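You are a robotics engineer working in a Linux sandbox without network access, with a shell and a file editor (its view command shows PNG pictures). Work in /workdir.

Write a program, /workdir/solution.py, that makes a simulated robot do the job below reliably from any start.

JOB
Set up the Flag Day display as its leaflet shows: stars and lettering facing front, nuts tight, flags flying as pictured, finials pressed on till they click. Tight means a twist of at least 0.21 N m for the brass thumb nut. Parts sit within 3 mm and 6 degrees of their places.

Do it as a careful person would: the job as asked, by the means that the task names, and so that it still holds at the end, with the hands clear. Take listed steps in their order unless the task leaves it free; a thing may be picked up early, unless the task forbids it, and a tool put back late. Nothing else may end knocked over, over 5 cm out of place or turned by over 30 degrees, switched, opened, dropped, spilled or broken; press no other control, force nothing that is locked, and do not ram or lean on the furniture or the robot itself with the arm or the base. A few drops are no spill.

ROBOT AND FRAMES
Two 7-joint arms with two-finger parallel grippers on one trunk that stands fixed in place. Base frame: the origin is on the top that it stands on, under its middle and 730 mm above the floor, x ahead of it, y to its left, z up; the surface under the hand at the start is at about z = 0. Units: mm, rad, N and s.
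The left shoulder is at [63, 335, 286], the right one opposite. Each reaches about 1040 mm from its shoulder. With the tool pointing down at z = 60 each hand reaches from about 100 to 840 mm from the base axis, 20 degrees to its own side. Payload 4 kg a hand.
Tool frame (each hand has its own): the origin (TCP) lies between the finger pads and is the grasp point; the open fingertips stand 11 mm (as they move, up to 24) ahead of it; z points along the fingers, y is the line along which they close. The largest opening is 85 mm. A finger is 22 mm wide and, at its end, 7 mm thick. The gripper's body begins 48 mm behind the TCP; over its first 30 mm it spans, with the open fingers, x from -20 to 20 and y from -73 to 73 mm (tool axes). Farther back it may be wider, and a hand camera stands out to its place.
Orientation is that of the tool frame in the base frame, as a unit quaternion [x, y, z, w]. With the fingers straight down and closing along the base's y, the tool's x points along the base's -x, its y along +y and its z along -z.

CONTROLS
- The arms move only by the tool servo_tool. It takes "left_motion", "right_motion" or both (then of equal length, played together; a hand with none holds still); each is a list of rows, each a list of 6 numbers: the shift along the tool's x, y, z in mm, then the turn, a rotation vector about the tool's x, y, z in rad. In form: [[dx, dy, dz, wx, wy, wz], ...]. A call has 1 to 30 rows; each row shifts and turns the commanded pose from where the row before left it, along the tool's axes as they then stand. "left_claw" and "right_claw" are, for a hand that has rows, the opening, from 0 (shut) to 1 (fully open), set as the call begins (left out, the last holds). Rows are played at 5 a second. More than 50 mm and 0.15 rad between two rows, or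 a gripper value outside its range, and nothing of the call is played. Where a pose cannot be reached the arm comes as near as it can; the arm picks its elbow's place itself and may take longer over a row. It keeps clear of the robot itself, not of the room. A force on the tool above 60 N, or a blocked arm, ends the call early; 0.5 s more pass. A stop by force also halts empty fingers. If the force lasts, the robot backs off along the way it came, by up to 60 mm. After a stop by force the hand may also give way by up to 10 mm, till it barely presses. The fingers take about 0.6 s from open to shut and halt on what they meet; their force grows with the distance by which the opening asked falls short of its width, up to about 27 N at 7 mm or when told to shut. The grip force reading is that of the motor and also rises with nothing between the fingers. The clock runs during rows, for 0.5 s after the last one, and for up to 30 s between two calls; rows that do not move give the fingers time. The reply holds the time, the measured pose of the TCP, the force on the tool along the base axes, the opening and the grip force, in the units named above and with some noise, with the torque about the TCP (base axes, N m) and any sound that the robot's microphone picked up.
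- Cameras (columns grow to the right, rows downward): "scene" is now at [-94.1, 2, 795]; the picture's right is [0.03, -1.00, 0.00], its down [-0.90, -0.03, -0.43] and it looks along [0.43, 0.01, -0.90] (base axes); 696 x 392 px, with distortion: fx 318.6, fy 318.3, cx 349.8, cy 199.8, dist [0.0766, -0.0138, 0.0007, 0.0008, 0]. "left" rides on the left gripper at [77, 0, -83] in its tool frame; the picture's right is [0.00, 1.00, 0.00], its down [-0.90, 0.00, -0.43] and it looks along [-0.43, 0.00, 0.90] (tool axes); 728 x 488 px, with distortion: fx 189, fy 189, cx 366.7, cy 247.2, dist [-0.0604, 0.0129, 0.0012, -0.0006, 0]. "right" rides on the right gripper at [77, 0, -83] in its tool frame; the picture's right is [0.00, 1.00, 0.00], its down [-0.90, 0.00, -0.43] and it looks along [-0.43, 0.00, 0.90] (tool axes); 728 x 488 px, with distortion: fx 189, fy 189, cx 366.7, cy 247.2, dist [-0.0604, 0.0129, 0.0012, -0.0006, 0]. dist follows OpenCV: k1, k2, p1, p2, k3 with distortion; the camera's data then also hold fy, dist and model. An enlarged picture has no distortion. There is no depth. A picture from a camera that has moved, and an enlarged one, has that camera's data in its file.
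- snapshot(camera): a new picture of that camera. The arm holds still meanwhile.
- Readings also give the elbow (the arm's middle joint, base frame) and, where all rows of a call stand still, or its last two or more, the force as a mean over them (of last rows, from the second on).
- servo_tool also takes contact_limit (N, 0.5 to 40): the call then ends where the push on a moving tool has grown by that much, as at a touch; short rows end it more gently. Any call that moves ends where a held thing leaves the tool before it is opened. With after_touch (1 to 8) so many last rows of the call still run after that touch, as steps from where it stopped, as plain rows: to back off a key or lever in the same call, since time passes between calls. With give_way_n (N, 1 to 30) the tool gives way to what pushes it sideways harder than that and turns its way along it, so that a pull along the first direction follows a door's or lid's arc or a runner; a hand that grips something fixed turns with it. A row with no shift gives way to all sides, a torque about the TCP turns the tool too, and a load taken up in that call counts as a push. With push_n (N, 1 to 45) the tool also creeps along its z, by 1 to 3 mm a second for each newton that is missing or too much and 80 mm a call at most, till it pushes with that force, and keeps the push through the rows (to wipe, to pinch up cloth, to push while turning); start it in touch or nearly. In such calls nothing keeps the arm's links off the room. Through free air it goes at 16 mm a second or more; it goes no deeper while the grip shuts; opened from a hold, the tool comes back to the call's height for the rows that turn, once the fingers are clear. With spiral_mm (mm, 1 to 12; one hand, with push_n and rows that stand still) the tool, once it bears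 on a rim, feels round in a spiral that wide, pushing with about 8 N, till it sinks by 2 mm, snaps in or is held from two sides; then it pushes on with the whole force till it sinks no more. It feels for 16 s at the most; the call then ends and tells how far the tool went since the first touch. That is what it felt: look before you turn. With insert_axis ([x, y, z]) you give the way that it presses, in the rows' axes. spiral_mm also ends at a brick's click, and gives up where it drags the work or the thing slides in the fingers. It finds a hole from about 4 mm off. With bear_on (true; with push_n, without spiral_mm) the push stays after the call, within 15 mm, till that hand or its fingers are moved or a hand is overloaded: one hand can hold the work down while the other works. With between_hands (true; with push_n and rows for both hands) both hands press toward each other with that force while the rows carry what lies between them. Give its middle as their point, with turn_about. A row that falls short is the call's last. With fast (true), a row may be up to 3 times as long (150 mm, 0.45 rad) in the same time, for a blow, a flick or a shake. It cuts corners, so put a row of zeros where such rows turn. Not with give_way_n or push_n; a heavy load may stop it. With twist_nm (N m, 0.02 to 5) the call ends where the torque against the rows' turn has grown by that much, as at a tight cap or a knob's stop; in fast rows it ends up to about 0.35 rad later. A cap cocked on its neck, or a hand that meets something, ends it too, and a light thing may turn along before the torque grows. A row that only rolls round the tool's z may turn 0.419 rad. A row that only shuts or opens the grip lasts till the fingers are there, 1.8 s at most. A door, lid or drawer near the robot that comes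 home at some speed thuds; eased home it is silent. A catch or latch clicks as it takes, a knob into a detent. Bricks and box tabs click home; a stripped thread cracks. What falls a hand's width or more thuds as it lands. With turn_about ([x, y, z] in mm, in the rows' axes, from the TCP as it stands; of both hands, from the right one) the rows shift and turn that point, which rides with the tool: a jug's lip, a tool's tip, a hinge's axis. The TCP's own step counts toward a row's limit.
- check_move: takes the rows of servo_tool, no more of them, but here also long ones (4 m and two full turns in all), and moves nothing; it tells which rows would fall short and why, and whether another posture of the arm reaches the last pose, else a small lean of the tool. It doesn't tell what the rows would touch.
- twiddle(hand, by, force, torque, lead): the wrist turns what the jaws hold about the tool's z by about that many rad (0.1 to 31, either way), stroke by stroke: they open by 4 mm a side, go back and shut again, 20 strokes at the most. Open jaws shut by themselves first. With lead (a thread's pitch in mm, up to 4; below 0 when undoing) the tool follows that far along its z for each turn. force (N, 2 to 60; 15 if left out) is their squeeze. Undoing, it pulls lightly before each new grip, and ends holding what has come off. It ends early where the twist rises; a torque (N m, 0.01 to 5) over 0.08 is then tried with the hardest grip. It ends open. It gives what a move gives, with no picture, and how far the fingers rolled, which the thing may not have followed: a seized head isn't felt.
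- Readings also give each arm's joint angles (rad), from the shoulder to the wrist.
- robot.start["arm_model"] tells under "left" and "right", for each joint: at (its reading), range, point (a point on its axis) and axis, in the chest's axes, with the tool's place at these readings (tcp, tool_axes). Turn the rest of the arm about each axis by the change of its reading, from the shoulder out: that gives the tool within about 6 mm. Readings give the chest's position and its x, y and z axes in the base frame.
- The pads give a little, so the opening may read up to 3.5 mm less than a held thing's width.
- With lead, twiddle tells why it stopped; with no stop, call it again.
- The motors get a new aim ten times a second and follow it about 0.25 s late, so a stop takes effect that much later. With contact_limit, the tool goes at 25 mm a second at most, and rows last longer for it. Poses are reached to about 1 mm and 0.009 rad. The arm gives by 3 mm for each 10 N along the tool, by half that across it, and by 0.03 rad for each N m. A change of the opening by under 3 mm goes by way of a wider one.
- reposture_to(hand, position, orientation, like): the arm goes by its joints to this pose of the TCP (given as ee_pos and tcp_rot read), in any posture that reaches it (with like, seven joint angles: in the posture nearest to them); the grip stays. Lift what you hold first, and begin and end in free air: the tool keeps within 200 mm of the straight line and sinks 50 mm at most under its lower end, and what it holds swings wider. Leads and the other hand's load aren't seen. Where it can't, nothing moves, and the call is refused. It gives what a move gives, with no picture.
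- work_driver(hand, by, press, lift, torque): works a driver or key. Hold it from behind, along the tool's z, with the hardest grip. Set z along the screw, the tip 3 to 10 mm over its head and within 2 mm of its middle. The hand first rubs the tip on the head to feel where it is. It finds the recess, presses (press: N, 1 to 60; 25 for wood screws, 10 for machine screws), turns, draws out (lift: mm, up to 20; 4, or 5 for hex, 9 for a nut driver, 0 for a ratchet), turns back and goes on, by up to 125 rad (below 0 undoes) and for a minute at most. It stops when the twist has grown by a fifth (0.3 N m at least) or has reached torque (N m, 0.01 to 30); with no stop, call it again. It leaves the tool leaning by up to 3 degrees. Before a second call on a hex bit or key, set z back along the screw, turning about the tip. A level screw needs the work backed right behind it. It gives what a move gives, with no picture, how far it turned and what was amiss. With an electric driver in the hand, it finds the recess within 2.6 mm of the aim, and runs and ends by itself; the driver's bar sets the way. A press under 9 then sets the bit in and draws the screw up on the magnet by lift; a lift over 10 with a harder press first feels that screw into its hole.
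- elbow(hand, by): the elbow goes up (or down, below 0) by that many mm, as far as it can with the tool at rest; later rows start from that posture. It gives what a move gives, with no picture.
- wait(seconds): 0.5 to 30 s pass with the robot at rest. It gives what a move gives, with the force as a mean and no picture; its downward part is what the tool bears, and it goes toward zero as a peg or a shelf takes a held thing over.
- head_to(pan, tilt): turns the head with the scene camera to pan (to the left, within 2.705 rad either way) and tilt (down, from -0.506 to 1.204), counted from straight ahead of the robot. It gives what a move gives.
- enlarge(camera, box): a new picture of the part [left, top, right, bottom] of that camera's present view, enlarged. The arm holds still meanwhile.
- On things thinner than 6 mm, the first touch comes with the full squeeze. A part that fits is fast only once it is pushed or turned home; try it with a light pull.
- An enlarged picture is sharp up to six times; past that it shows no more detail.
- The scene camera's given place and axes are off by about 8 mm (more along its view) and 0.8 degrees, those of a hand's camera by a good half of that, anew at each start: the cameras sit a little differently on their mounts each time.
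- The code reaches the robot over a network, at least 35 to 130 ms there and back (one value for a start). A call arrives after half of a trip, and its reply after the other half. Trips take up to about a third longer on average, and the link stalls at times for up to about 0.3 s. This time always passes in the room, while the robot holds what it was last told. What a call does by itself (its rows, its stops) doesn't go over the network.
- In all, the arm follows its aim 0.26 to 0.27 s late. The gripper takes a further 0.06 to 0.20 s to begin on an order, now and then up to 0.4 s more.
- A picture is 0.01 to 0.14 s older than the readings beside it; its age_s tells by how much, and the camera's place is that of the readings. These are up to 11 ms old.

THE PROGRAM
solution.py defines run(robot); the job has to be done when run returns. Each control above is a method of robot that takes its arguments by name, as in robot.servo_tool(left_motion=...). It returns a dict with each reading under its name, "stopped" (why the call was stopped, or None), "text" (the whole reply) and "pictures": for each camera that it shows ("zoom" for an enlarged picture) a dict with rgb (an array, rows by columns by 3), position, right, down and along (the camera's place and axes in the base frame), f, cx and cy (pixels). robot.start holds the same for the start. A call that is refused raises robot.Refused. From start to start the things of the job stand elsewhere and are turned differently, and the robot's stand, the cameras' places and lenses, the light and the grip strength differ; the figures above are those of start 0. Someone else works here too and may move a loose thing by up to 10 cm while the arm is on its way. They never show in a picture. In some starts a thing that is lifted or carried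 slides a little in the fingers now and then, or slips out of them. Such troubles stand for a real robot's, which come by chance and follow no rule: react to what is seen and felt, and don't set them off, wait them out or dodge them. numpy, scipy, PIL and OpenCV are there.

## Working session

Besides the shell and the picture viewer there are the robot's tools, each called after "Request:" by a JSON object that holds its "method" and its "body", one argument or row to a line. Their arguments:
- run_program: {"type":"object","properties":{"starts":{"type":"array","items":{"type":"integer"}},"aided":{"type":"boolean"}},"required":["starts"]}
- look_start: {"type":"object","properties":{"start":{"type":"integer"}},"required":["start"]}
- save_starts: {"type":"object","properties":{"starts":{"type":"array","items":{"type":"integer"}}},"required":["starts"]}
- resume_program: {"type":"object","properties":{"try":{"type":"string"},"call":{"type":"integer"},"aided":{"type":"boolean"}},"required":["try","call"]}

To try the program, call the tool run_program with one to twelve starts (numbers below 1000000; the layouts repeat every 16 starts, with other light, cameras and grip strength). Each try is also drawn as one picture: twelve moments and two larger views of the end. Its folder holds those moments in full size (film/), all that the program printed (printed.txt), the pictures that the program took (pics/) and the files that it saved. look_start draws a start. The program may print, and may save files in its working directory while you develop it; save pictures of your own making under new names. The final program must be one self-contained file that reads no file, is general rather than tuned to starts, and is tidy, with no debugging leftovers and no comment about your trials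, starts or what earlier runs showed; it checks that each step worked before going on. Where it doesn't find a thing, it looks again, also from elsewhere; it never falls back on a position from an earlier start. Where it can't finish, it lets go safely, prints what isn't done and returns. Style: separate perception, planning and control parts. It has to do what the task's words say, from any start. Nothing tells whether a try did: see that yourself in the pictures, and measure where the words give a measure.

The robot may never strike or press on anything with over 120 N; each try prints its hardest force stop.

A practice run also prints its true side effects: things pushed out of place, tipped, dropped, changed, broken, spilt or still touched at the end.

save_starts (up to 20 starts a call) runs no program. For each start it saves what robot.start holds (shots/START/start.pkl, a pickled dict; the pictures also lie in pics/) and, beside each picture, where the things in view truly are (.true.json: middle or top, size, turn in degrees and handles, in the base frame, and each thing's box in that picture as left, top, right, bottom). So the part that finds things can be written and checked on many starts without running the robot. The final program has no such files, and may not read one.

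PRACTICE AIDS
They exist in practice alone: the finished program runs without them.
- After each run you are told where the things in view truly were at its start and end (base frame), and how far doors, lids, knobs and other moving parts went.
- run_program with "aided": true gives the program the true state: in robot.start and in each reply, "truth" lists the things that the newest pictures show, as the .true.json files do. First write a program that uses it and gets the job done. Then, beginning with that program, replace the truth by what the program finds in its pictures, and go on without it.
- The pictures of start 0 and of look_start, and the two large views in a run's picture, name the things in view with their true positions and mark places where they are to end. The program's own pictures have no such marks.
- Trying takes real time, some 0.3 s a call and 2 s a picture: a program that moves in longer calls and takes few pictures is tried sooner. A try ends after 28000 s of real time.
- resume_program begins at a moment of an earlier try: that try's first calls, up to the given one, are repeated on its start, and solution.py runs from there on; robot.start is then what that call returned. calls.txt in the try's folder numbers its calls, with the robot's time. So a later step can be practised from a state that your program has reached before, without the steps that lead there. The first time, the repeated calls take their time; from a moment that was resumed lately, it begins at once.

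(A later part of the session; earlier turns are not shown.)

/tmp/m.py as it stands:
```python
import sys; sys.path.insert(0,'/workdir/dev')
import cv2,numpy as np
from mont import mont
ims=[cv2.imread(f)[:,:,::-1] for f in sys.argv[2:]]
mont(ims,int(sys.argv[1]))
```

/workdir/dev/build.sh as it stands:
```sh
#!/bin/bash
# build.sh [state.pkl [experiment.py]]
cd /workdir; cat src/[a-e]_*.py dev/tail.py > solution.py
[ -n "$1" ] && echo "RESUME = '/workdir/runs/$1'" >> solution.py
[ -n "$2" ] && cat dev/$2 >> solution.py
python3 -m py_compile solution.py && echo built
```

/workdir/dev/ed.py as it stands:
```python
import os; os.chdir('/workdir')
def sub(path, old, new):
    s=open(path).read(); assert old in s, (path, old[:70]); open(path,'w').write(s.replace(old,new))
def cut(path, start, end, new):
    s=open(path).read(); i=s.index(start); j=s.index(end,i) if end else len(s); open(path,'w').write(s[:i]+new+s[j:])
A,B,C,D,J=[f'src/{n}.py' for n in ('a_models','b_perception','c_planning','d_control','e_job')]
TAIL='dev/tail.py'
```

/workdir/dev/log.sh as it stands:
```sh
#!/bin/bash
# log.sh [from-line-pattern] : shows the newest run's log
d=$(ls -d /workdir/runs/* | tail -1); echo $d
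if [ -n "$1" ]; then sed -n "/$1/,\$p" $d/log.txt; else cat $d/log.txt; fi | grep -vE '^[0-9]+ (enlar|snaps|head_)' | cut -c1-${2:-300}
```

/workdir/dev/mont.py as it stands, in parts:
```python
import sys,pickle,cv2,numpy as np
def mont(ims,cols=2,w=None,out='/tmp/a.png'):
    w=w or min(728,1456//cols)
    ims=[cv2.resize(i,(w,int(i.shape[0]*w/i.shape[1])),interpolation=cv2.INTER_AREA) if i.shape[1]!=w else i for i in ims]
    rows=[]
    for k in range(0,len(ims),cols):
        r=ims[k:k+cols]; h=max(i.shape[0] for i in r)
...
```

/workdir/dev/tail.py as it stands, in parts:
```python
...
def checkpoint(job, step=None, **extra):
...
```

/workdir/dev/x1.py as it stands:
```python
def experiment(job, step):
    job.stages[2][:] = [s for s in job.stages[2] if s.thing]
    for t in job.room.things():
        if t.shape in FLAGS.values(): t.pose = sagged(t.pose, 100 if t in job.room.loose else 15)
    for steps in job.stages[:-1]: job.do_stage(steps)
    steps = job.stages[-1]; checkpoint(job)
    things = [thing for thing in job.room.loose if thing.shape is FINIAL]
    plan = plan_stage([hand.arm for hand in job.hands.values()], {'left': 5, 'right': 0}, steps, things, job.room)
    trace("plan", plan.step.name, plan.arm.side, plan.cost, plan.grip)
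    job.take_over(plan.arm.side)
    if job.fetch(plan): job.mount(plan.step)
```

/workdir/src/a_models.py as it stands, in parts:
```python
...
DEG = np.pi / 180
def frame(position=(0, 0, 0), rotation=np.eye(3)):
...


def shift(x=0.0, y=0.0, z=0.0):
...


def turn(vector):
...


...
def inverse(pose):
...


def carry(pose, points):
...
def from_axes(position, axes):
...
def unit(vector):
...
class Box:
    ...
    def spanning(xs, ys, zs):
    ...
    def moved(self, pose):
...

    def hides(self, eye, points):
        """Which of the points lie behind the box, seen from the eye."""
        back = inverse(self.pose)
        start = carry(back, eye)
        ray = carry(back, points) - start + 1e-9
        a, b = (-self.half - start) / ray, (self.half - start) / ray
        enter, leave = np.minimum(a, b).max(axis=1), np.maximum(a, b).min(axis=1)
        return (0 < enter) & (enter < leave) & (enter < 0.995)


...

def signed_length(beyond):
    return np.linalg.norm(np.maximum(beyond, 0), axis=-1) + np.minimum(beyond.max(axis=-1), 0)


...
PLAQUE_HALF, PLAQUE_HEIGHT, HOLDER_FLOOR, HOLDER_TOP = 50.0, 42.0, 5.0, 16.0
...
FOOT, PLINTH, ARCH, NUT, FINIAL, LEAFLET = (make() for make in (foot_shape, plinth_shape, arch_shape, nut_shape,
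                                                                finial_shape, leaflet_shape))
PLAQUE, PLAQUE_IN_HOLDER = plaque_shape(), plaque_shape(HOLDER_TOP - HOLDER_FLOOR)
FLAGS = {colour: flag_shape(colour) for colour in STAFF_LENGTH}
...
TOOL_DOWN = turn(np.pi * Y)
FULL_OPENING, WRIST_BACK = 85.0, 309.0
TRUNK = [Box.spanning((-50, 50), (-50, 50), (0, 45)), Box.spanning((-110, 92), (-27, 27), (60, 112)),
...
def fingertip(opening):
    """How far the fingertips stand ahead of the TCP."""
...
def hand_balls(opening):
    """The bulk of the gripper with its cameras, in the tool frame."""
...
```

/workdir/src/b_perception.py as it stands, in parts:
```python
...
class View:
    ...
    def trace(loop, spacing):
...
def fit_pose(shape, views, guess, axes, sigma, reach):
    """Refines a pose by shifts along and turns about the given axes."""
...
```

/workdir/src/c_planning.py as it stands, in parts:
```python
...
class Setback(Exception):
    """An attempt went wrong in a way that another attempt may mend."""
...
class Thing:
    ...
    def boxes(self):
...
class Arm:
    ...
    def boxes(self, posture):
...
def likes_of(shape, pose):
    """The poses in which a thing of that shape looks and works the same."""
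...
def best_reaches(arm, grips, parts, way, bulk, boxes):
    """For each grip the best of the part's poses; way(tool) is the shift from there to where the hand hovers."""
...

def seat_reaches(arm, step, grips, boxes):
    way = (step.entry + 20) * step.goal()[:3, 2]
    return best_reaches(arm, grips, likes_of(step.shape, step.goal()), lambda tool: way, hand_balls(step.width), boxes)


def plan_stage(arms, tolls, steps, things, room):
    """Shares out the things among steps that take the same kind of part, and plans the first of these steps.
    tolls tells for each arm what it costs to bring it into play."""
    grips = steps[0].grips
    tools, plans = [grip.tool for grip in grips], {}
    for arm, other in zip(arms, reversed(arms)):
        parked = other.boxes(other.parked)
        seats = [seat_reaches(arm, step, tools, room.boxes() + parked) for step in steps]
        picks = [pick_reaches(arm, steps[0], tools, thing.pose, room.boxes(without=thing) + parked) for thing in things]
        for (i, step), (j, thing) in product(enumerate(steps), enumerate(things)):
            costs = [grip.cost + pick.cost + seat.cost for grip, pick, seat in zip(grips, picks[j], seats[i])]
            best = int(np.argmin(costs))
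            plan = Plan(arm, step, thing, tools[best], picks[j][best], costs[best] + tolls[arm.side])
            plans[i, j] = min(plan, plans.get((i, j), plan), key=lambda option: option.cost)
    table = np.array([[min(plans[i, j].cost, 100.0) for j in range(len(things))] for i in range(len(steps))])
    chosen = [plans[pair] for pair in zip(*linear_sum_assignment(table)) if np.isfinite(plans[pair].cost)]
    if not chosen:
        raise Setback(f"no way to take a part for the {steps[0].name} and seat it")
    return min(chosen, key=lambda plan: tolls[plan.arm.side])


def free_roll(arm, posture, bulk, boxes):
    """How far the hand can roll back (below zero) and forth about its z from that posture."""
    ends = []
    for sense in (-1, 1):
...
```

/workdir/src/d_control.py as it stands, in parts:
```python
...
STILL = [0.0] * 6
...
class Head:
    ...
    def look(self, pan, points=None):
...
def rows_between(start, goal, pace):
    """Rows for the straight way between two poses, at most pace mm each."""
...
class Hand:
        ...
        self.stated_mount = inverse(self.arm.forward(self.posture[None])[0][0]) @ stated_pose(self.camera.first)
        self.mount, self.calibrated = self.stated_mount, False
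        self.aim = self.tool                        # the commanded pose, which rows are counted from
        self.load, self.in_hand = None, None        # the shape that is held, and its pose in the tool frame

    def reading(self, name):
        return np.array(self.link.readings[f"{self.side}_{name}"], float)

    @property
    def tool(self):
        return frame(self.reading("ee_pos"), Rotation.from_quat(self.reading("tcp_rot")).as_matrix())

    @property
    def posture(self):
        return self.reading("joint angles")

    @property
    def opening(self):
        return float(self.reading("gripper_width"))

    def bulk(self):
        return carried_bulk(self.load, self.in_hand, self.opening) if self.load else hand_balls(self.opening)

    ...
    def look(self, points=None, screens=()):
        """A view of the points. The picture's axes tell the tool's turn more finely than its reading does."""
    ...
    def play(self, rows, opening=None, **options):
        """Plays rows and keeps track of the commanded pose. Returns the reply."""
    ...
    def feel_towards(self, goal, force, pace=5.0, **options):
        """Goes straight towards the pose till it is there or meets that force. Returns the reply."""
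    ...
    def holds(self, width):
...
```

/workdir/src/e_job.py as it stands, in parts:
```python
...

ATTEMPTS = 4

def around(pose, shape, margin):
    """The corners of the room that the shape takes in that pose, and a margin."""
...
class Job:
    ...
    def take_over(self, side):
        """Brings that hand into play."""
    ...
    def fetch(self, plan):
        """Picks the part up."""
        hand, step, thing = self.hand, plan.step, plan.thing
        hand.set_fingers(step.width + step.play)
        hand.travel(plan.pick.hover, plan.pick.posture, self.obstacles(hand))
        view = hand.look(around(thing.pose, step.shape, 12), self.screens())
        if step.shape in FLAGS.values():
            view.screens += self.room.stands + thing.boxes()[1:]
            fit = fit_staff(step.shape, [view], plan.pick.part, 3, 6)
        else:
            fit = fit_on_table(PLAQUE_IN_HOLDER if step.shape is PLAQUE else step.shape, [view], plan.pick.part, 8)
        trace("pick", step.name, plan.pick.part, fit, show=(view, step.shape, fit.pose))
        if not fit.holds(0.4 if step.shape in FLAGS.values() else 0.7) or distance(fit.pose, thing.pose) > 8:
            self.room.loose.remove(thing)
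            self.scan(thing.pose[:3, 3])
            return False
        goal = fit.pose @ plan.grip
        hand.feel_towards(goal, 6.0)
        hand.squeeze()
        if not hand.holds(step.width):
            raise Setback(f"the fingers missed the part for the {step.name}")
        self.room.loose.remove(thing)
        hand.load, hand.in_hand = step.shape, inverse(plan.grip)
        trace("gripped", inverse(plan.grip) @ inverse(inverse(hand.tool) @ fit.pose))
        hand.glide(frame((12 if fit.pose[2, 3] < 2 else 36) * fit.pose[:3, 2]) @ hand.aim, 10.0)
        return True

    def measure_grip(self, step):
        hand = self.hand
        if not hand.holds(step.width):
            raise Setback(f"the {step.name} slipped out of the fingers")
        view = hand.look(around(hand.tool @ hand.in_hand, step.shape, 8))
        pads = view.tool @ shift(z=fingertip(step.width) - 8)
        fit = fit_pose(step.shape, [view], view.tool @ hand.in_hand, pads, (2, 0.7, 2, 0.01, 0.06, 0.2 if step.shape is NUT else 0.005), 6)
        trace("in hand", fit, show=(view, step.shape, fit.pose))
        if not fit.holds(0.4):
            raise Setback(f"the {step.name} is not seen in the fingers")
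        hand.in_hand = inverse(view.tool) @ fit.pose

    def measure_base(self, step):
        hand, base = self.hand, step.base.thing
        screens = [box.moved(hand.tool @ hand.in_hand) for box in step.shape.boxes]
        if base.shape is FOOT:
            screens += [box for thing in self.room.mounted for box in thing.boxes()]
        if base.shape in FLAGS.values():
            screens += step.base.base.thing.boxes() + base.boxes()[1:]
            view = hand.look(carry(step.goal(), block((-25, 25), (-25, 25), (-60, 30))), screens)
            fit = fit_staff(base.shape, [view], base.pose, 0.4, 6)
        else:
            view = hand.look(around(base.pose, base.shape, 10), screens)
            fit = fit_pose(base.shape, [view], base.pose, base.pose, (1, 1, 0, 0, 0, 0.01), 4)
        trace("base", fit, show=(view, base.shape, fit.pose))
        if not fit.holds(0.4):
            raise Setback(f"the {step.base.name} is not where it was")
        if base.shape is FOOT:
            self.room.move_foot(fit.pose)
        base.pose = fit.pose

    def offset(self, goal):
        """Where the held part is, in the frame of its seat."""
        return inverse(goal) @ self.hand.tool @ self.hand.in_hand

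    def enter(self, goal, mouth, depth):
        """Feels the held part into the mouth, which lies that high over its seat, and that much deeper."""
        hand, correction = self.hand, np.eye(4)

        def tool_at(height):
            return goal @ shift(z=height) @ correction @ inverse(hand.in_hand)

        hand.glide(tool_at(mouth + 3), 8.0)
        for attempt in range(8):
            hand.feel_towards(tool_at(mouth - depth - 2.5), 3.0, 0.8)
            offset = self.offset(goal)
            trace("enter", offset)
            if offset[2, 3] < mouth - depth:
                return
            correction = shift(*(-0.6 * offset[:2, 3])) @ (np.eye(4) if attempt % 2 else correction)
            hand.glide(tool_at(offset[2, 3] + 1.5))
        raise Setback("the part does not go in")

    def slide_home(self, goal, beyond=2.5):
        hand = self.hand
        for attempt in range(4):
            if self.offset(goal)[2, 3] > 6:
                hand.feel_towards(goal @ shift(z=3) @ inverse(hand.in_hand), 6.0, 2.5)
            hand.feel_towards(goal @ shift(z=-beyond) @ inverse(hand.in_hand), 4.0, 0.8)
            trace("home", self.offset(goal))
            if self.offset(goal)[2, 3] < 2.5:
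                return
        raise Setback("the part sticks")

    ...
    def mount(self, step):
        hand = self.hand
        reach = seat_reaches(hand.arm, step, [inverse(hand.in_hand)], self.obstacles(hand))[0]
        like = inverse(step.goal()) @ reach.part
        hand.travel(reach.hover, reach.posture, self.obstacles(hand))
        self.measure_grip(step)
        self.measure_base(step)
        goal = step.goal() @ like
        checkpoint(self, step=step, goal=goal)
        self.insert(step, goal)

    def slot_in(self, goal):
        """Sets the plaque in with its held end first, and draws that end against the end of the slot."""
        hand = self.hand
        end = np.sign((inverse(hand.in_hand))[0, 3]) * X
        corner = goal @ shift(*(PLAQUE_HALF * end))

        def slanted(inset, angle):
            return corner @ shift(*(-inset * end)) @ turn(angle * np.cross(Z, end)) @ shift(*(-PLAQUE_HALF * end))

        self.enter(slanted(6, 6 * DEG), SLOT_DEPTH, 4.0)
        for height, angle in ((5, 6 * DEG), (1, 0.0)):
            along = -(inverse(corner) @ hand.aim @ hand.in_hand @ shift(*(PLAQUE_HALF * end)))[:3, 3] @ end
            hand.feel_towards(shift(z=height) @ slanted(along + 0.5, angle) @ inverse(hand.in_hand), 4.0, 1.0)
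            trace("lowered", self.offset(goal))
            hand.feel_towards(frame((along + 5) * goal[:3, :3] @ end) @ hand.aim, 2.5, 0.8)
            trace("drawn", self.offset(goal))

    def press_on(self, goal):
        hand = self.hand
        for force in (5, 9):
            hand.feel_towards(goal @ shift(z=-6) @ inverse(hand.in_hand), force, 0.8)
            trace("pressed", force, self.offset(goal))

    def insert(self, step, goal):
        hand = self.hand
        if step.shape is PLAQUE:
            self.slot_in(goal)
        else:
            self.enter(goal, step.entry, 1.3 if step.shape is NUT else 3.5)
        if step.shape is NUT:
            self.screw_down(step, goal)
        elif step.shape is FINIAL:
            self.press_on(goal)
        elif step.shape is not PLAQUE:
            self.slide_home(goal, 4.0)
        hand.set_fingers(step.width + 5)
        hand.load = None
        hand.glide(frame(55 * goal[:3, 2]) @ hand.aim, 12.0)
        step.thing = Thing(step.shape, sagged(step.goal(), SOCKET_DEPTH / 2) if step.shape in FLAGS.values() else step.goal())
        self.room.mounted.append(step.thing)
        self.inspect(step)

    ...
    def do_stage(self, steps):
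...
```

View /tmp/a.png

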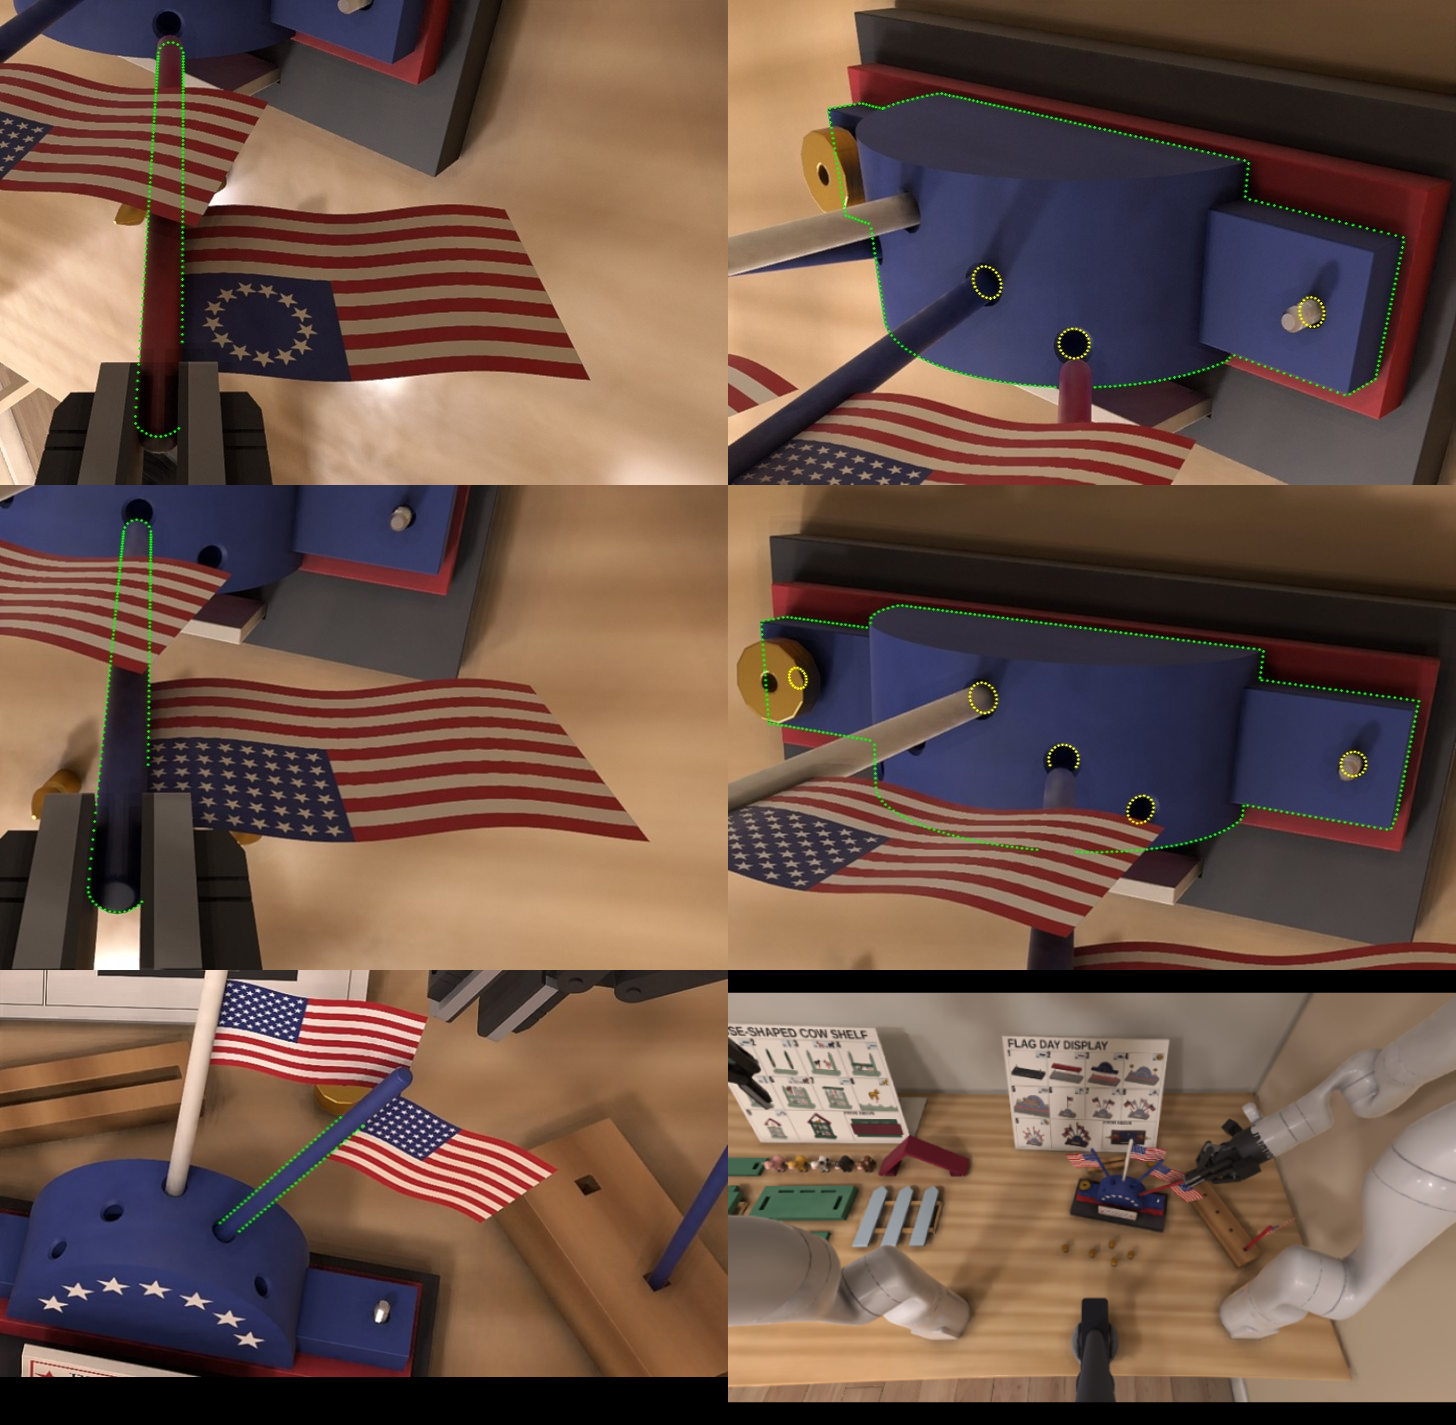

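```bash
cd /workdir; cat > /tmp/e.py <<'EOF'
import sys; sys.path.insert(0,'/workdir/dev')
from ed import *
cut(A,"    def hides(self, eye, points):","def signed_length",'''    def crossing(self, eye, points):
        """At which shares of the way from the eye to each point the ray enters and leaves the box."""
        back = inverse(self.pose)
        start = carry(back, eye)
        ray = carry(back, points) - start + 1e-9
        a, b = (-self.half - start) / ray, (self.half - start) / ray
        return np.minimum(a, b).max(axis=1), np.minimum(np.maximum(a, b).min(axis=1), 0.995)

    def hides(self, eye, points):
        enter, leave = self.crossing(eye, points)
        return (0 < enter) & (enter < leave)


class Drum(Box):
    """The cylinder about y that fits into the box."""

    def gaps(self, points):
        local = carry(inverse(self.pose), points)
        beyond = np.stack([np.hypot(local[..., 0], local[..., 2]), np.abs(local[..., 1])], axis=-1) - self.half[:2]
        return signed_length(beyond)

    def hides(self, eye, points):
        shares = np.linspace(*self.crossing(eye, points), 12, axis=1)
        inside = self.gaps(eye + shares[..., None] * (points - eye)[:, None]) < 0
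        return super().hides(eye, points) & inside.any(axis=1)


''')
sub(A,"FULL_OPENING, WRIST_BACK = 85.0, 309.0","FULL_OPENING, WRIST_BACK, CAMERA_AT = 85.0, 309.0, (77.0, 0.0, -83.0)")
cut(C,"def seat_reaches(","def plan_stage",'''def seat_reaches(arm, step, grips, boxes):
    """The part hovers over the mouth of its seat, where the hand's camera should see its lower end."""
    way = (step.entry + 20) * step.goal()[:3, 2]
    reaches = best_reaches(arm, grips, likes_of(step.shape, step.goal()), lambda tool: way, hand_balls(step.width), boxes)
    lower_end = step.goal()[:3, 3] + way + np.outer((0, 10), unit(way))
    for reach in reaches:
        if np.isfinite(reach.cost) and any(box.hides(carry(reach.hover, CAMERA_AT), lower_end).any() for box in boxes):
            reach.cost += 0.6
    return reaches


class HoleSearch:
    """Where to try next for a hole that should lie at (0, 0), given where it was not."""

    def __init__(self):
        self.spots = np.array(list(product(np.arange(-5, 5.01, 0.2), repeat=2)))
        far = np.linalg.norm(self.spots, axis=1)
        self.belief, self.errors = (1 + (far / 1.2) ** 2) ** -2.5, []
        self.aim = np.zeros(2)

    def missed_at(self, spot):
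        self.belief *= 1 - 0.9 * np.exp(-(np.linalg.norm(self.spots - spot, axis=1) / 0.8) ** 4)
        self.errors.append(spot - self.aim)
        side = int(np.sqrt(len(self.spots)))
        best = self.spots[cv2.GaussianBlur(self.belief.reshape(side, side), (0, 0), 2.5).argmax()]
        self.aim = best - np.clip(np.sum(self.errors, axis=0) / (len(self.errors) + 1), -1.5, 1.5)


''')
sub(J,"        hand.load, hand.in_hand = step.shape, inverse(plan.grip)\n","        hand.load, hand.in_hand = step.shape, frame((inverse(hand.tool) @ goal)[:3, 3] * (1, 0, 1)) @ inverse(plan.grip)\n")
cut(J,"    def measure_grip(","    def measure_base",'''    def measure_grip(self, step, slack=2.0):
        """Measures how the part sits in the fingers; slack is how far it may have slid along its own z."""
        hand = self.hand
        if not hand.holds(step.width):
            raise Setback(f"the {step.name} slipped out of the fingers")
        screens = [box for thing in self.room.mounted for box in thing.boxes()]
        if step.shape in FLAGS.values():
            screens += [Box.spanning((-12, 12), (-6, 6), (-20, 24)).moved(hand.tool), step.shape.boxes[1].moved(hand.held)]
            slack = min(slack, 0.5)
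        view = hand.look(around(hand.held, step.shape, 8), screens)
        held, pads = view.tool @ hand.in_hand, carry(view.tool, fingertip(step.width) * Z - 8 * Z)
        axes = from_axes(pads, (np.cross(view.tool[:3, 1], held[:3, 2]), view.tool[:3, 1], held[:3, 2]))
        fit = fit_pose(step.shape, [view], held, axes, (2, 0.7, slack, 0.01, 0.06, 0.2 if step.shape is NUT else 0.005), 6)
        trace("in hand", fit, show=(view, step.shape, fit.pose))
        if not fit.holds(0.4):
            raise Setback(f"the {step.name} is not seen in the fingers")
        hand.in_hand = inverse(view.tool) @ fit.pose

''')
sub(J,"screens = [box.moved(hand.tool @ hand.in_hand) for box in step.shape.boxes]\n        if base.shape is FOOT:\n            screens += [box for thing in self.room.mounted for box in thing.boxes()]\n",
"screens = [box.moved(hand.held) for box in step.shape.boxes]\n        screens += [box for thing in self.room.mounted if thing is not base for box in thing.boxes() if base.shape is not ARCH or thing.shape is not PLINTH]\n")
sub(J,"screens += step.base.base.thing.boxes() + base.boxes()[1:]","screens += base.boxes()[1:]")
sub(J,"return inverse(goal) @ self.hand.tool @ self.hand.in_hand","return inverse(goal) @ self.hand.held")
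cut(J,"    def enter(self","    def slide_home",'''    def enter(self, step, like, depth):
        """Feels the held part into the mouth of its seat, and that much deeper; like is its pose there in the seat's frame."""
        hand, search = self.hand, HoleSearch()

        def tool_at(height):
            return step.goal() @ like @ shift(*search.aim, height) @ inverse(hand.in_hand)

        hand.feel_towards(tool_at(step.entry + 3), 4.0)
        for peck in range(PECKS):
            start = self.offset(step.goal() @ like)[2, 3] + 1.5 * (peck > 0)
            rows = rows_between(hand.aim, tool_at(start), 3.0) + [STILL] + rows_between(tool_at(start), tool_at(step.entry - depth - 2.5), 0.8)
            hand.play(rows[:29] + [STILL], contact_limit=3.0)
            offset = self.offset(step.goal() @ like)
            trace("enter", search.aim, offset)
            if offset[2, 3] < step.entry - depth:
                return
            search.missed_at(offset[:2, 3])
            if peck in (1, 9):
                hand.in_hand = hand.in_hand @ shift(z=step.entry - offset[2, 3])
                self.measure_grip(step, 0.4)
                self.measure_base(step)
                search = HoleSearch()
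        raise Setback(f"the {step.name} does not go in")

''')
sub(J,"ATTEMPTS = 4","ATTEMPTS, PECKS = 4, 24")
cut(J,"    def slot_in(","    def press_on",'''    def slot_in(self, step):
        """Sets the plaque in with its held end first, and draws that end against the end of the slot."""
        hand, end = self.hand, np.sign(inverse(self.hand.in_hand)[0, 3]) * X

        def slanted(inset, height, angle):
            return frame((PLAQUE_HALF - inset) * end + height * Z) @ turn(angle * np.cross(Z, end)) @ frame(-PLAQUE_HALF * end)

        self.enter(step, slanted(6, 0, 6 * DEG), 4.0)
        for height, angle in ((5, 6 * DEG), (1, 0.0)):
            inset = PLAQUE_HALF - carry(inverse(step.goal()) @ hand.aim @ hand.in_hand, PLAQUE_HALF * end) @ end
            hand.feel_towards(step.goal() @ slanted(inset + 0.5, height, angle) @ inverse(hand.in_hand), 4.0, 1.0)
            hand.feel_towards(frame((inset + 5) * step.goal()[:3, :3] @ end) @ hand.aim, 2.5, 0.8)
            trace("drawn", self.offset(step.goal()))

''')
sub(J,'''        goal = step.goal() @ like
        checkpoint(self, step=step, goal=goal)
        self.insert(step, goal)
''','''        checkpoint(self, step=step, like=like)
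        self.insert(step, like)
''')
sub(J,'''    def insert(self, step, goal):
        hand = self.hand
        if step.shape is PLAQUE:
            self.slot_in(goal)
        else:
            self.enter(goal, step.entry, 1.3 if step.shape is NUT else 3.5)
''','''    def insert(self, step, like):
        hand = self.hand
        if step.shape is PLAQUE:
            self.slot_in(step)
        else:
            self.enter(step, like, {NUT: 1.3, FINIAL: 2.5}.get(step.shape, 6.0))
        goal = step.goal() @ like
''')
sub(D,'''    def bulk(self):''','''    @property
    def held(self):
        return self.tool @ self.in_hand

    def bulk(self):''')
open('dev/x1.py','w').write('''def experiment(job, step):
    job.stages[2][:] = [s for s in job.stages[2] if s.thing]
    for steps in job.stages[:-1]: job.do_stage(steps)
    steps = job.stages[-1]; checkpoint(job)
    things = [thing for thing in job.room.loose if thing.shape is FINIAL]
    plan = plan_stage([hand.arm for hand in job.hands.values()], {'left': 5, 'right': 0}, steps[-1:], things, job.room)
    trace("plan", plan.step.name, plan.arm.side, plan.cost, plan.grip)
    job.take_over(plan.arm.side)
    if job.fetch(plan): job.mount(plan.step)
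''')
EOF
python3 /tmp/e.py; dev/build.sh 025_start0/state_193.pkl x1.py
```

```text
built
```

Request:
{"method": "resume_program", "body": {
  "try": "025_start0",
  "call": 193,
  "aided": true
}}

```text
start 0: the program ran to its end; ended at 525 s after 69 calls; force stops 0; side effects: none; picture: runs/026_start0/film.png
truly, at the start (base frame, mm): cast iron foot middle [348.0, -69.0, 27.0], turned -102.0 degrees; red plinth middle [265.0, 150.0, 6.0], turned -8.0 degrees; starred arch middle [235.0, 265.0, 32.0], turned 169.0 degrees; red-staffed tin flag middle [223.0, -399.0, 84.0], turned -66.0 degrees; blue-staffed tin flag middle [326.0, -353.0, 91.0], turned -66.0 degrees; white-staffed tin flag middle [428.0, -307.0, 99.0], turned -66.0 degrees; blue-staffed tin flag middle [377.0, -330.0, 91.0], turned -66.0 degrees; red-staffed tin flag middle [274.0, -376.0, 84.0], turned -66.0 degrees; flag day plaque middle [482.0, -39.0, 26.0], turned -79.0 degrees; gilt finial middle [220.0, 73.0, 17.0], turned -150.0 degrees; gilt finial middle [184.0, -49.0, 17.0], turned 157.0 degrees; gilt finial middle [206.0, 6.0, 17.0], turned 161.0 degrees; gilt finial middle [202.0, -91.0, 17.0], turned 179.0 degrees; gilt finial middle [230.0, -45.0, 17.0], turned -150.0 degrees; brass thumb nut middle [490.0, 74.0, 7.0], turned -176.0 degrees; brass thumb nut middle [487.0, -169.0, 7.0], turned -169.0 degrees
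truly, at the end (base frame, mm): cast iron foot middle [348.0, -69.0, 27.0], turned -103.0 degrees; red plinth middle [359.0, -71.0, 24.0], turned 78.0 degrees; starred arch middle [359.0, -72.0, 62.0], turned -102.0 degrees; red-staffed tin flag middle [329.0, 66.0, 15.0], turned 90.0 degrees; blue-staffed tin flag middle [344.0, -150.0, 122.0], turned -100.0 degrees; white-staffed tin flag middle [368.0, -114.0, 153.0], turned -100.0 degrees; blue-staffed tin flag middle [379.0, 5.0, 122.0], turned 73.0 degrees; red-staffed tin flag middle [323.0, -169.0, 81.0], turned -101.0 degrees; flag day plaque middle [309.0, -60.0, 27.0], turned -102.0 degrees; gilt finial middle [375.0, -81.0, 250.0], turned -144.0 degrees; gilt finial middle [184.0, -49.0, 17.0], turned 157.0 degrees; gilt finial middle [206.0, 6.0, 17.0], turned 161.0 degrees; gilt finial middle [202.0, -91.0, 17.0], turned 179.0 degrees; gilt finial middle [230.0, -45.0, 17.0], turned -150.0 degrees; brass thumb nut middle [381.0, 24.0, 51.0], turned 148.0 degrees; brass thumb nut middle [487.0, -169.0, 7.0], turned -169.0 degrees
```

```bash
cd /workdir; dev/log.sh "" 230 | grep -vE "^[0-9]+ (repos|servo  |servo .claw)"
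```

```text
/workdir/runs/026_start0
# checkpoint 193
* plan right red flag right 0.56 <-0.00 2.30 162.85 | 180.00 15.00 90.00>
* pick right red flag <257.68 -339.01 10.06 | 0.00 2.00 -65.50> fit[sup 0.97 n 99 v [ 1.24 -2.79  0.  ] mr [-19.5  -0.5   0. ] sd [0.06 1.62 0.  ]] @o001
199 servo {lim: 6.0} 13r[14.82 3.07 53.01] r t407 p[263.1 -345.1 171.1] F[0.0 0.3 -0.2] w21.7 g0 
* gripped <0.48 0.91 1.50 | -0.10 -0.06 -0.05>
* in hand fit[sup 0.52 n 26 v [0.63 0.49 0.  ] mr [ -8.9 -10.1  -0. ] sd [1.89 0.21 0.5 ]] @o002
* base fit[sup 0.99 n 244 v [-0.92 -0.76  0.  ] mr [0.  0.  0.5] sd [0.05 0.03 0.  ]] @o003
# checkpoint 206
207 servo {lim: 4.0} 5r[4.28 -1.35 17.06] r t418 p[313.9 -223.8 193.9] F[0.3 0.6 -0.6] w8.2 g27 
208 servo {lim: 3.0} 18r[2.86 -0.1 11.14] r t421 p[314.2 -221.5 192.2] F[-0.2 -1.2 0.8] w8.2 g27  row 8 (right) TOUCH
* enter [0.0, 0.0] <0.00 -0.08 29.95 | -0.23 -0.02 -0.11>
209 servo {lim: 3.0} 16r[2.72 -0.08 7.99] r t422 p[314.0 -221.7 191.9] F[0.7 -0.6 0.2] w8.2 g27  row 6 (right) TOUCH
* enter [-0.0, 0.64] <0.38 -0.24 29.90 | -0.23 -0.02 -0.11>
* in hand fit[sup 0.74 n 54 v [-0.19 -0.12 -0.02] mr [ 3.3 10.4  0. ] sd [1.68 0.11 0.4 ]] @o004
* base fit[sup 0.99 n 245 v [0.12 0.11 0.  ] mr [0.  0.  0.5] sd [0.05 0.03 0.  ]] @o005
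212 servo {lim: 3.0} 16r[1.75 0.23 8.28] r t425 p[313.7 -221.2 192.1] F[-1.1 -0.7 -1.0] w8.2 g27  row 9 (right) TOUCH
* enter [0.0, 0.0] <0.16 -0.45 29.77 | -0.11 -0.19 0.17>
213 servo {lim: 3.0} 16r[2.74 -0.33 7.78] r t427 p[315.1 -221.2 192.6] F[0.3 0.6 -0.2] w8.2 g27  row 7 (right) TOUCH
* enter [-0.28, 0.63] <-0.49 1.09 29.92 | -0.05 -0.15 0.31>
214 servo {lim: 3.0} 16r[1.77 0.25 8.24] r t429 p[313.4 -222.6 191.7] F[0.2 -0.5 -0.5] w8.2 g27  row 6 (right) TOUCH
* enter [0.02, 0.2] <1.42 -0.15 30.47 | -0.00 -0.17 0.21>
215 servo {lim: 3.0} 17r[2.42 -0.61 8.67] r t433 p[316.0 -215.6 186.9] F[0.0 -0.6 0.5] w8.2 g27 
* enter [-0.54, 0.28] <-0.56 0.91 21.89 | -0.00 -0.17 0.21>
216 servo {lim: 6.0} 9r[4.52 0.43 17.94] r t436 p[318.0 -203.4 173.2] F[0.2 -0.8 -0.4] w8.2 g27 
217 servo {lim: 4.0} 10r[1.81 -0.04 6.76] r t437 p[318.6 -201.6 170.7] F[-0.5 0.2 0.7] w8.2 g27  row 6 (right) TOUCH
* home <0.45 0.49 0.35 | -0.00 -0.17 0.21>
* banner 1.50 0.98
* inspect right red flag <338.99 -91.56 54.16 | 0.00 44.00 -102.20> fit[sup 0.99 n 99 v [-2.68  5.47  0.  ] mr [-5.4 -3.4  0. ] sd [2.31 1.94 0.  ]] @o006
  truth {'name': 'red plinth', 'centre': [359.0, -71.0, 24.0], 'size': [232.0, 58.0, 12.0], 'yaw': 78.0, 'tilt': 0, 'foot_top_z': [18.0, 30.0]}
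  truth {'name': 'starred arch', 'centre': [359.0, -72.0, 62.0], 'size': [224.0, 54.0, 64.0], 'yaw': -102.0, 'tilt': 0, 'foot_top_z': [30.0, 94.0]}
  truth {'name': 'red-staffed tin flag', 'centre': [323.0, -169.0, 81.0], 'size': [82.0, 8.0, 150.0], 'yaw': -101.0, 'tilt': 46, 'foot_top_z': [-1.0, 162.0]}
# checkpoint 222
* plan left red flag right 0.80 <-0.00 12.18 162.59 | 180.00 30.00 90.00>
* pick left red flag <206.72 -362.23 10.06 | 0.00 2.00 -65.50> fit[sup 0.96 n 100 v [ 1.37 -2.21  0.  ] mr [-11.7  -0.1   0. ] sd [0.07 1.76 0.  ]] @o007
226 servo {lim: 6.0} 13r[27.39 3.29 47.83] r t450 p[220.3 -365.1 172.2] F[1.0 0.2 0.0] w21.5 g0 
* gripped <-0.36 1.03 0.24 | -0.05 -0.16 0.25>
* in hand fit[sup 0.71 n 101 v [-1.21  0.82  0.03] mr [  2.4 296.8   0. ] sd [1.84 0.12 0.5 ]] @o008
* base fit[sup 0.97 n 209 v [-0.29  0.5   0.  ] mr [ 0.   0.  -0.8] sd [0.06 0.04 0.  ]] @o009
# checkpoint 234
235 servo {lim: 4.0} 5r[13.1 -0.54 14.44] r t469 p[364.1 86.3 193.9] F[0.1 -0.2 0.3] w7.5 g26 
236 servo {lim: 3.0} 17r[8.41 0.03 7.84] r t473 p[361.6 80.9 185.6] F[-0.4 0.5 -0.6] w7.5 g28 
* enter [0.0, 0.0] <0.47 1.44 21.98 | 0.31 -0.19 -0.07>
237 servo {lim: 6.0} 9r[13.53 0.04 12.62] r t475 p[360.2 67.8 173.1] F[0.6 0.5 0.3] w7.5 g27 
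238 servo {lim: 4.0} 10r[5.12 0.02 4.77] r t478 p[357.2 64.3 167.1] F[0.1 0.2 0.1] w7.5 g27 
* home <0.99 2.22 -3.25 | 0.31 -0.19 -0.07>
* banner -44.50 0.08
* inspect left red flag <349.54 -45.20 54.16 | -0.00 44.00 77.76> fit[sup 0.00 n 0 v [0. 0. 0.] mr [0. 0. 0.] sd [15. 15.  0.]] @o010
  truth {'name': 'red plinth', 'centre': [359.0, -71.0, 24.0], 'size': [232.0, 58.0, 12.0], 'yaw': 78.0, 'tilt': 0, 'foot_top_z': [18.0, 30.0]}
  truth {'name': 'starred arch', 'centre': [359.0, -72.0, 62.0], 'size': [224.0, 54.0, 64.0], 'yaw': -102.0, 'tilt': 0, 'foot_top_z': [30.0, 94.0]}
  truth {'name': 'red-staffed tin flag', 'centre': [329.0, 66.0, 16.0], 'size': [82.0, 8.0, 150.0], 'yaw': 90.0, 'tilt': 67, 'foot_top_z': [-36.0, 67.0]}
  truth {'name': 'red-staffed tin flag', 'centre': [323.0, -169.0, 81.0], 'size': [82.0, 8.0, 150.0], 'yaw': -101.0, 'tilt': 46, 'foot_top_z': [-1.0, 162.0]}
# checkpoint 241
* plan finial of the white flag right 0.03 <-0.00 0.00 27.35 | 180.00 0.00 180.00>
* pick finial of the white flag <220.41 72.97 0.00 | 0.00 0.00 -105.00> fit[sup 0.92 n 76 v [ 0.15 -0.15  0.  ] mr [0. 0. 0.] sd [0.04 0.05 0.  ]] @o011
247 servo {lim: 6.0} 13r[-0.11 0.18 55.0] r t501 p[220.7 73.5 26.6] F[-0.2 -0.6 0.9] w27.5 g0 
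* gripped <0.66 -0.14 0.85 | -0.07 0.09 0.21>
* in hand fit[sup 0.64 n 79 v [ 1.    0.47 -0.08] mr [ 1.8 -8.2  0.1] sd [0.68 0.06 0.88]] @o012
* base fit[sup 0.99 n 109 v [0.03 0.48 0.  ] mr [-11.9  -2.5   0. ] sd [0.39 0.06 0.  ]] @o013
# checkpoint 254
255 servo {lim: 4.0} 5r[1.29 2.46 16.92] r t511 p[375.8 -79.2 271.9] F[0.1 1.4 0.4] w15.4 g27 
256 servo {lim: 3.0} 12r[-0.07 0.01 8.0] r t514 p[374.9 -80.0 270.0] F[0.1 0.8 0.4] w15.4 g27  row 9 (right) TOUCH
* enter [0.0, 0.0] <-0.18 -0.39 9.76 | 0.12 -0.10 -0.08>
257 servo {lim: 3.0} 11r[-0.33 0.6 4.79] r t517 p[375.0 -80.5 265.0] F[-0.3 -0.1 -0.2] w15.4 g27 
* enter [0.29, 0.59] <0.46 -0.15 4.78 | 0.12 -0.10 -0.08>
258 servo {lim: 5} 15r[0.2 -0.58 11.0] r t519 p[376.3 -80.1 261.2] F[-0.6 0.1 1.6] w15.4 g27  row 11 (right) TOUCH
* pressed 5 <-0.02 1.11 0.98 | 0.12 -0.10 -0.08>
259 servo {lim: 9} 10r[0.13 -0.37 6.99] r t522 p[376.2 -79.8 259.9] F[-1.4 0.2 1.0] w15.4 g27  row 10 (right) TOUCH heard=snap
* pressed 9 <-0.18 0.91 -0.32 | -0.03 -0.27 -0.08>
* inspect finial of the white flag <375.25 -80.64 233.61 | -0.68 1.85 -99.25> fit[sup 0.50 n 41 v [ 0.15  0.43 -0.68] mr [-18.8 -11.2   0. ] sd [0.28 0.17 0.73]] @o014
  truth {'name': 'gilt finial', 'centre': [375.0, -81.0, 250.0], 'size': [16.0, 16.0, 34.0], 'yaw': -144.0, 'tilt': 2, 'foot_top_z': [233.0, 268.0]}
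END real 249 s
```

```bash
cd /workdir/runs/026_start0; sed -n '/checkpoint 222/,/checkpoint 241/p' log.txt | grep -v truth | cut -c1-170; python3 /tmp/m.py 2 o007.jpg o008.jpg o009.jpg o010.jpg o012.jpg o014.jpg
```

```text
# checkpoint 222
* plan left red flag right 0.80 <-0.00 12.18 162.59 | 180.00 30.00 90.00>
223 servo {claw: 0.26} 2r0 r t443 p[310.4 -237.4 209.4] F[-0.1 -1.1 0.2] w21.5 g0 
224 repos  r t447 p[220.1 -362.0 227.6] F[-0.5 0.9 0.5] w21.5 g0 dq0.04 
225 enlar {'right' 'box': [316 131 483 243]}
* pick left red flag <206.72 -362.23 10.06 | 0.00 2.00 -65.50> fit[sup 0.96 n 100 v [ 1.37 -2.21  0.  ] mr [-11.7  -0.1   0. ] sd [0.07 1.76 0.  ]] @o007
226 servo {lim: 6.0} 13r[27.39 3.29 47.83] r t450 p[220.3 -365.1 172.2] F[1.0 0.2 0.0] w21.5 g0 
227 servo {claw: 0.0} 3r0 r t452 p[220.3 -364.9 172.3] F[1.1 0.6 -0.1] w7.9 g27 
* gripped <-0.36 1.03 0.24 | -0.05 -0.16 0.25>
228 servo  5r[-18.0 0.0 -31.18] r t453 p[220.1 -364.6 207.0] F[0.4 -0.6 0.1] w7.9 g26 
229 servo  2r[-15.39 -1.59 -24.16] r t456 p[220.0 -363.7 236.1] F[0.2 0.3 -0.3] w7.9 g27 
230 repos  r t462 p[136.8 -229.5 282.0] F[-0.2 0.0 -0.7] w7.5 g27 dq0.10 
231 repos  r t465 p[305.2 38.6 251.9] F[0.2 0.4 -0.1] w7.5 g26 dq0.09 
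232 servo  5r[-52.05 85.18 6.86] r t467 p[366.4 100.0 207.0] F[-0.2 -0.7 -0.5] w7.5 g26 
233 enlar {'right' 'box': [299 156 514 300]}
* in hand fit[sup 0.71 n 101 v [-1.21  0.82  0.03] mr [  2.4 296.8   0. ] sd [1.84 0.12 0.5 ]] @o008
234 enlar {'right' 'box': [281 94 446 205]}
* base fit[sup 0.97 n 209 v [-0.29  0.5   0.  ] mr [ 0.   0.  -0.8] sd [0.06 0.04 0.  ]] @o009
# checkpoint 234
235 servo {lim: 4.0} 5r[13.1 -0.54 14.44] r t469 p[364.1 86.3 193.9] F[0.1 -0.2 0.3] w7.5 g26 
236 servo {lim: 3.0} 17r[8.41 0.03 7.84] r t473 p[361.6 80.9 185.6] F[-0.4 0.5 -0.6] w7.5 g28 
* enter [0.0, 0.0] <0.47 1.44 21.98 | 0.31 -0.19 -0.07>
237 servo {lim: 6.0} 9r[13.53 0.04 12.62] r t475 p[360.2 67.8 173.1] F[0.6 0.5 0.3] w7.5 g27 
238 servo {lim: 4.0} 10r[5.12 0.02 4.77] r t478 p[357.2 64.3 167.1] F[0.1 0.2 0.1] w7.5 g27 
* home <0.99 2.22 -3.25 | 0.31 -0.19 -0.07>
239 servo {claw: 0.15} 2r0 r t479 p[357.2 64.3 167.1] F[-0.1 -0.3 -0.7] w12.8 g0 
240 servo  6r[-40.23 -0.13 -37.5] r t481 p[366.1 100.4 209.5] F[-0.7 -0.4 -0.4] w12.8 g0 
241 enlar {'scene' 'box': [281 148 397 213]}
* banner -44.50 0.08
* inspect left red flag <349.54 -45.20 54.16 | -0.00 44.00 77.76> fit[sup 0.00 n 0 v [0. 0. 0.] mr [0. 0. 0.] sd [15. 15.  0.]] @o010
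# checkpoint 241
```

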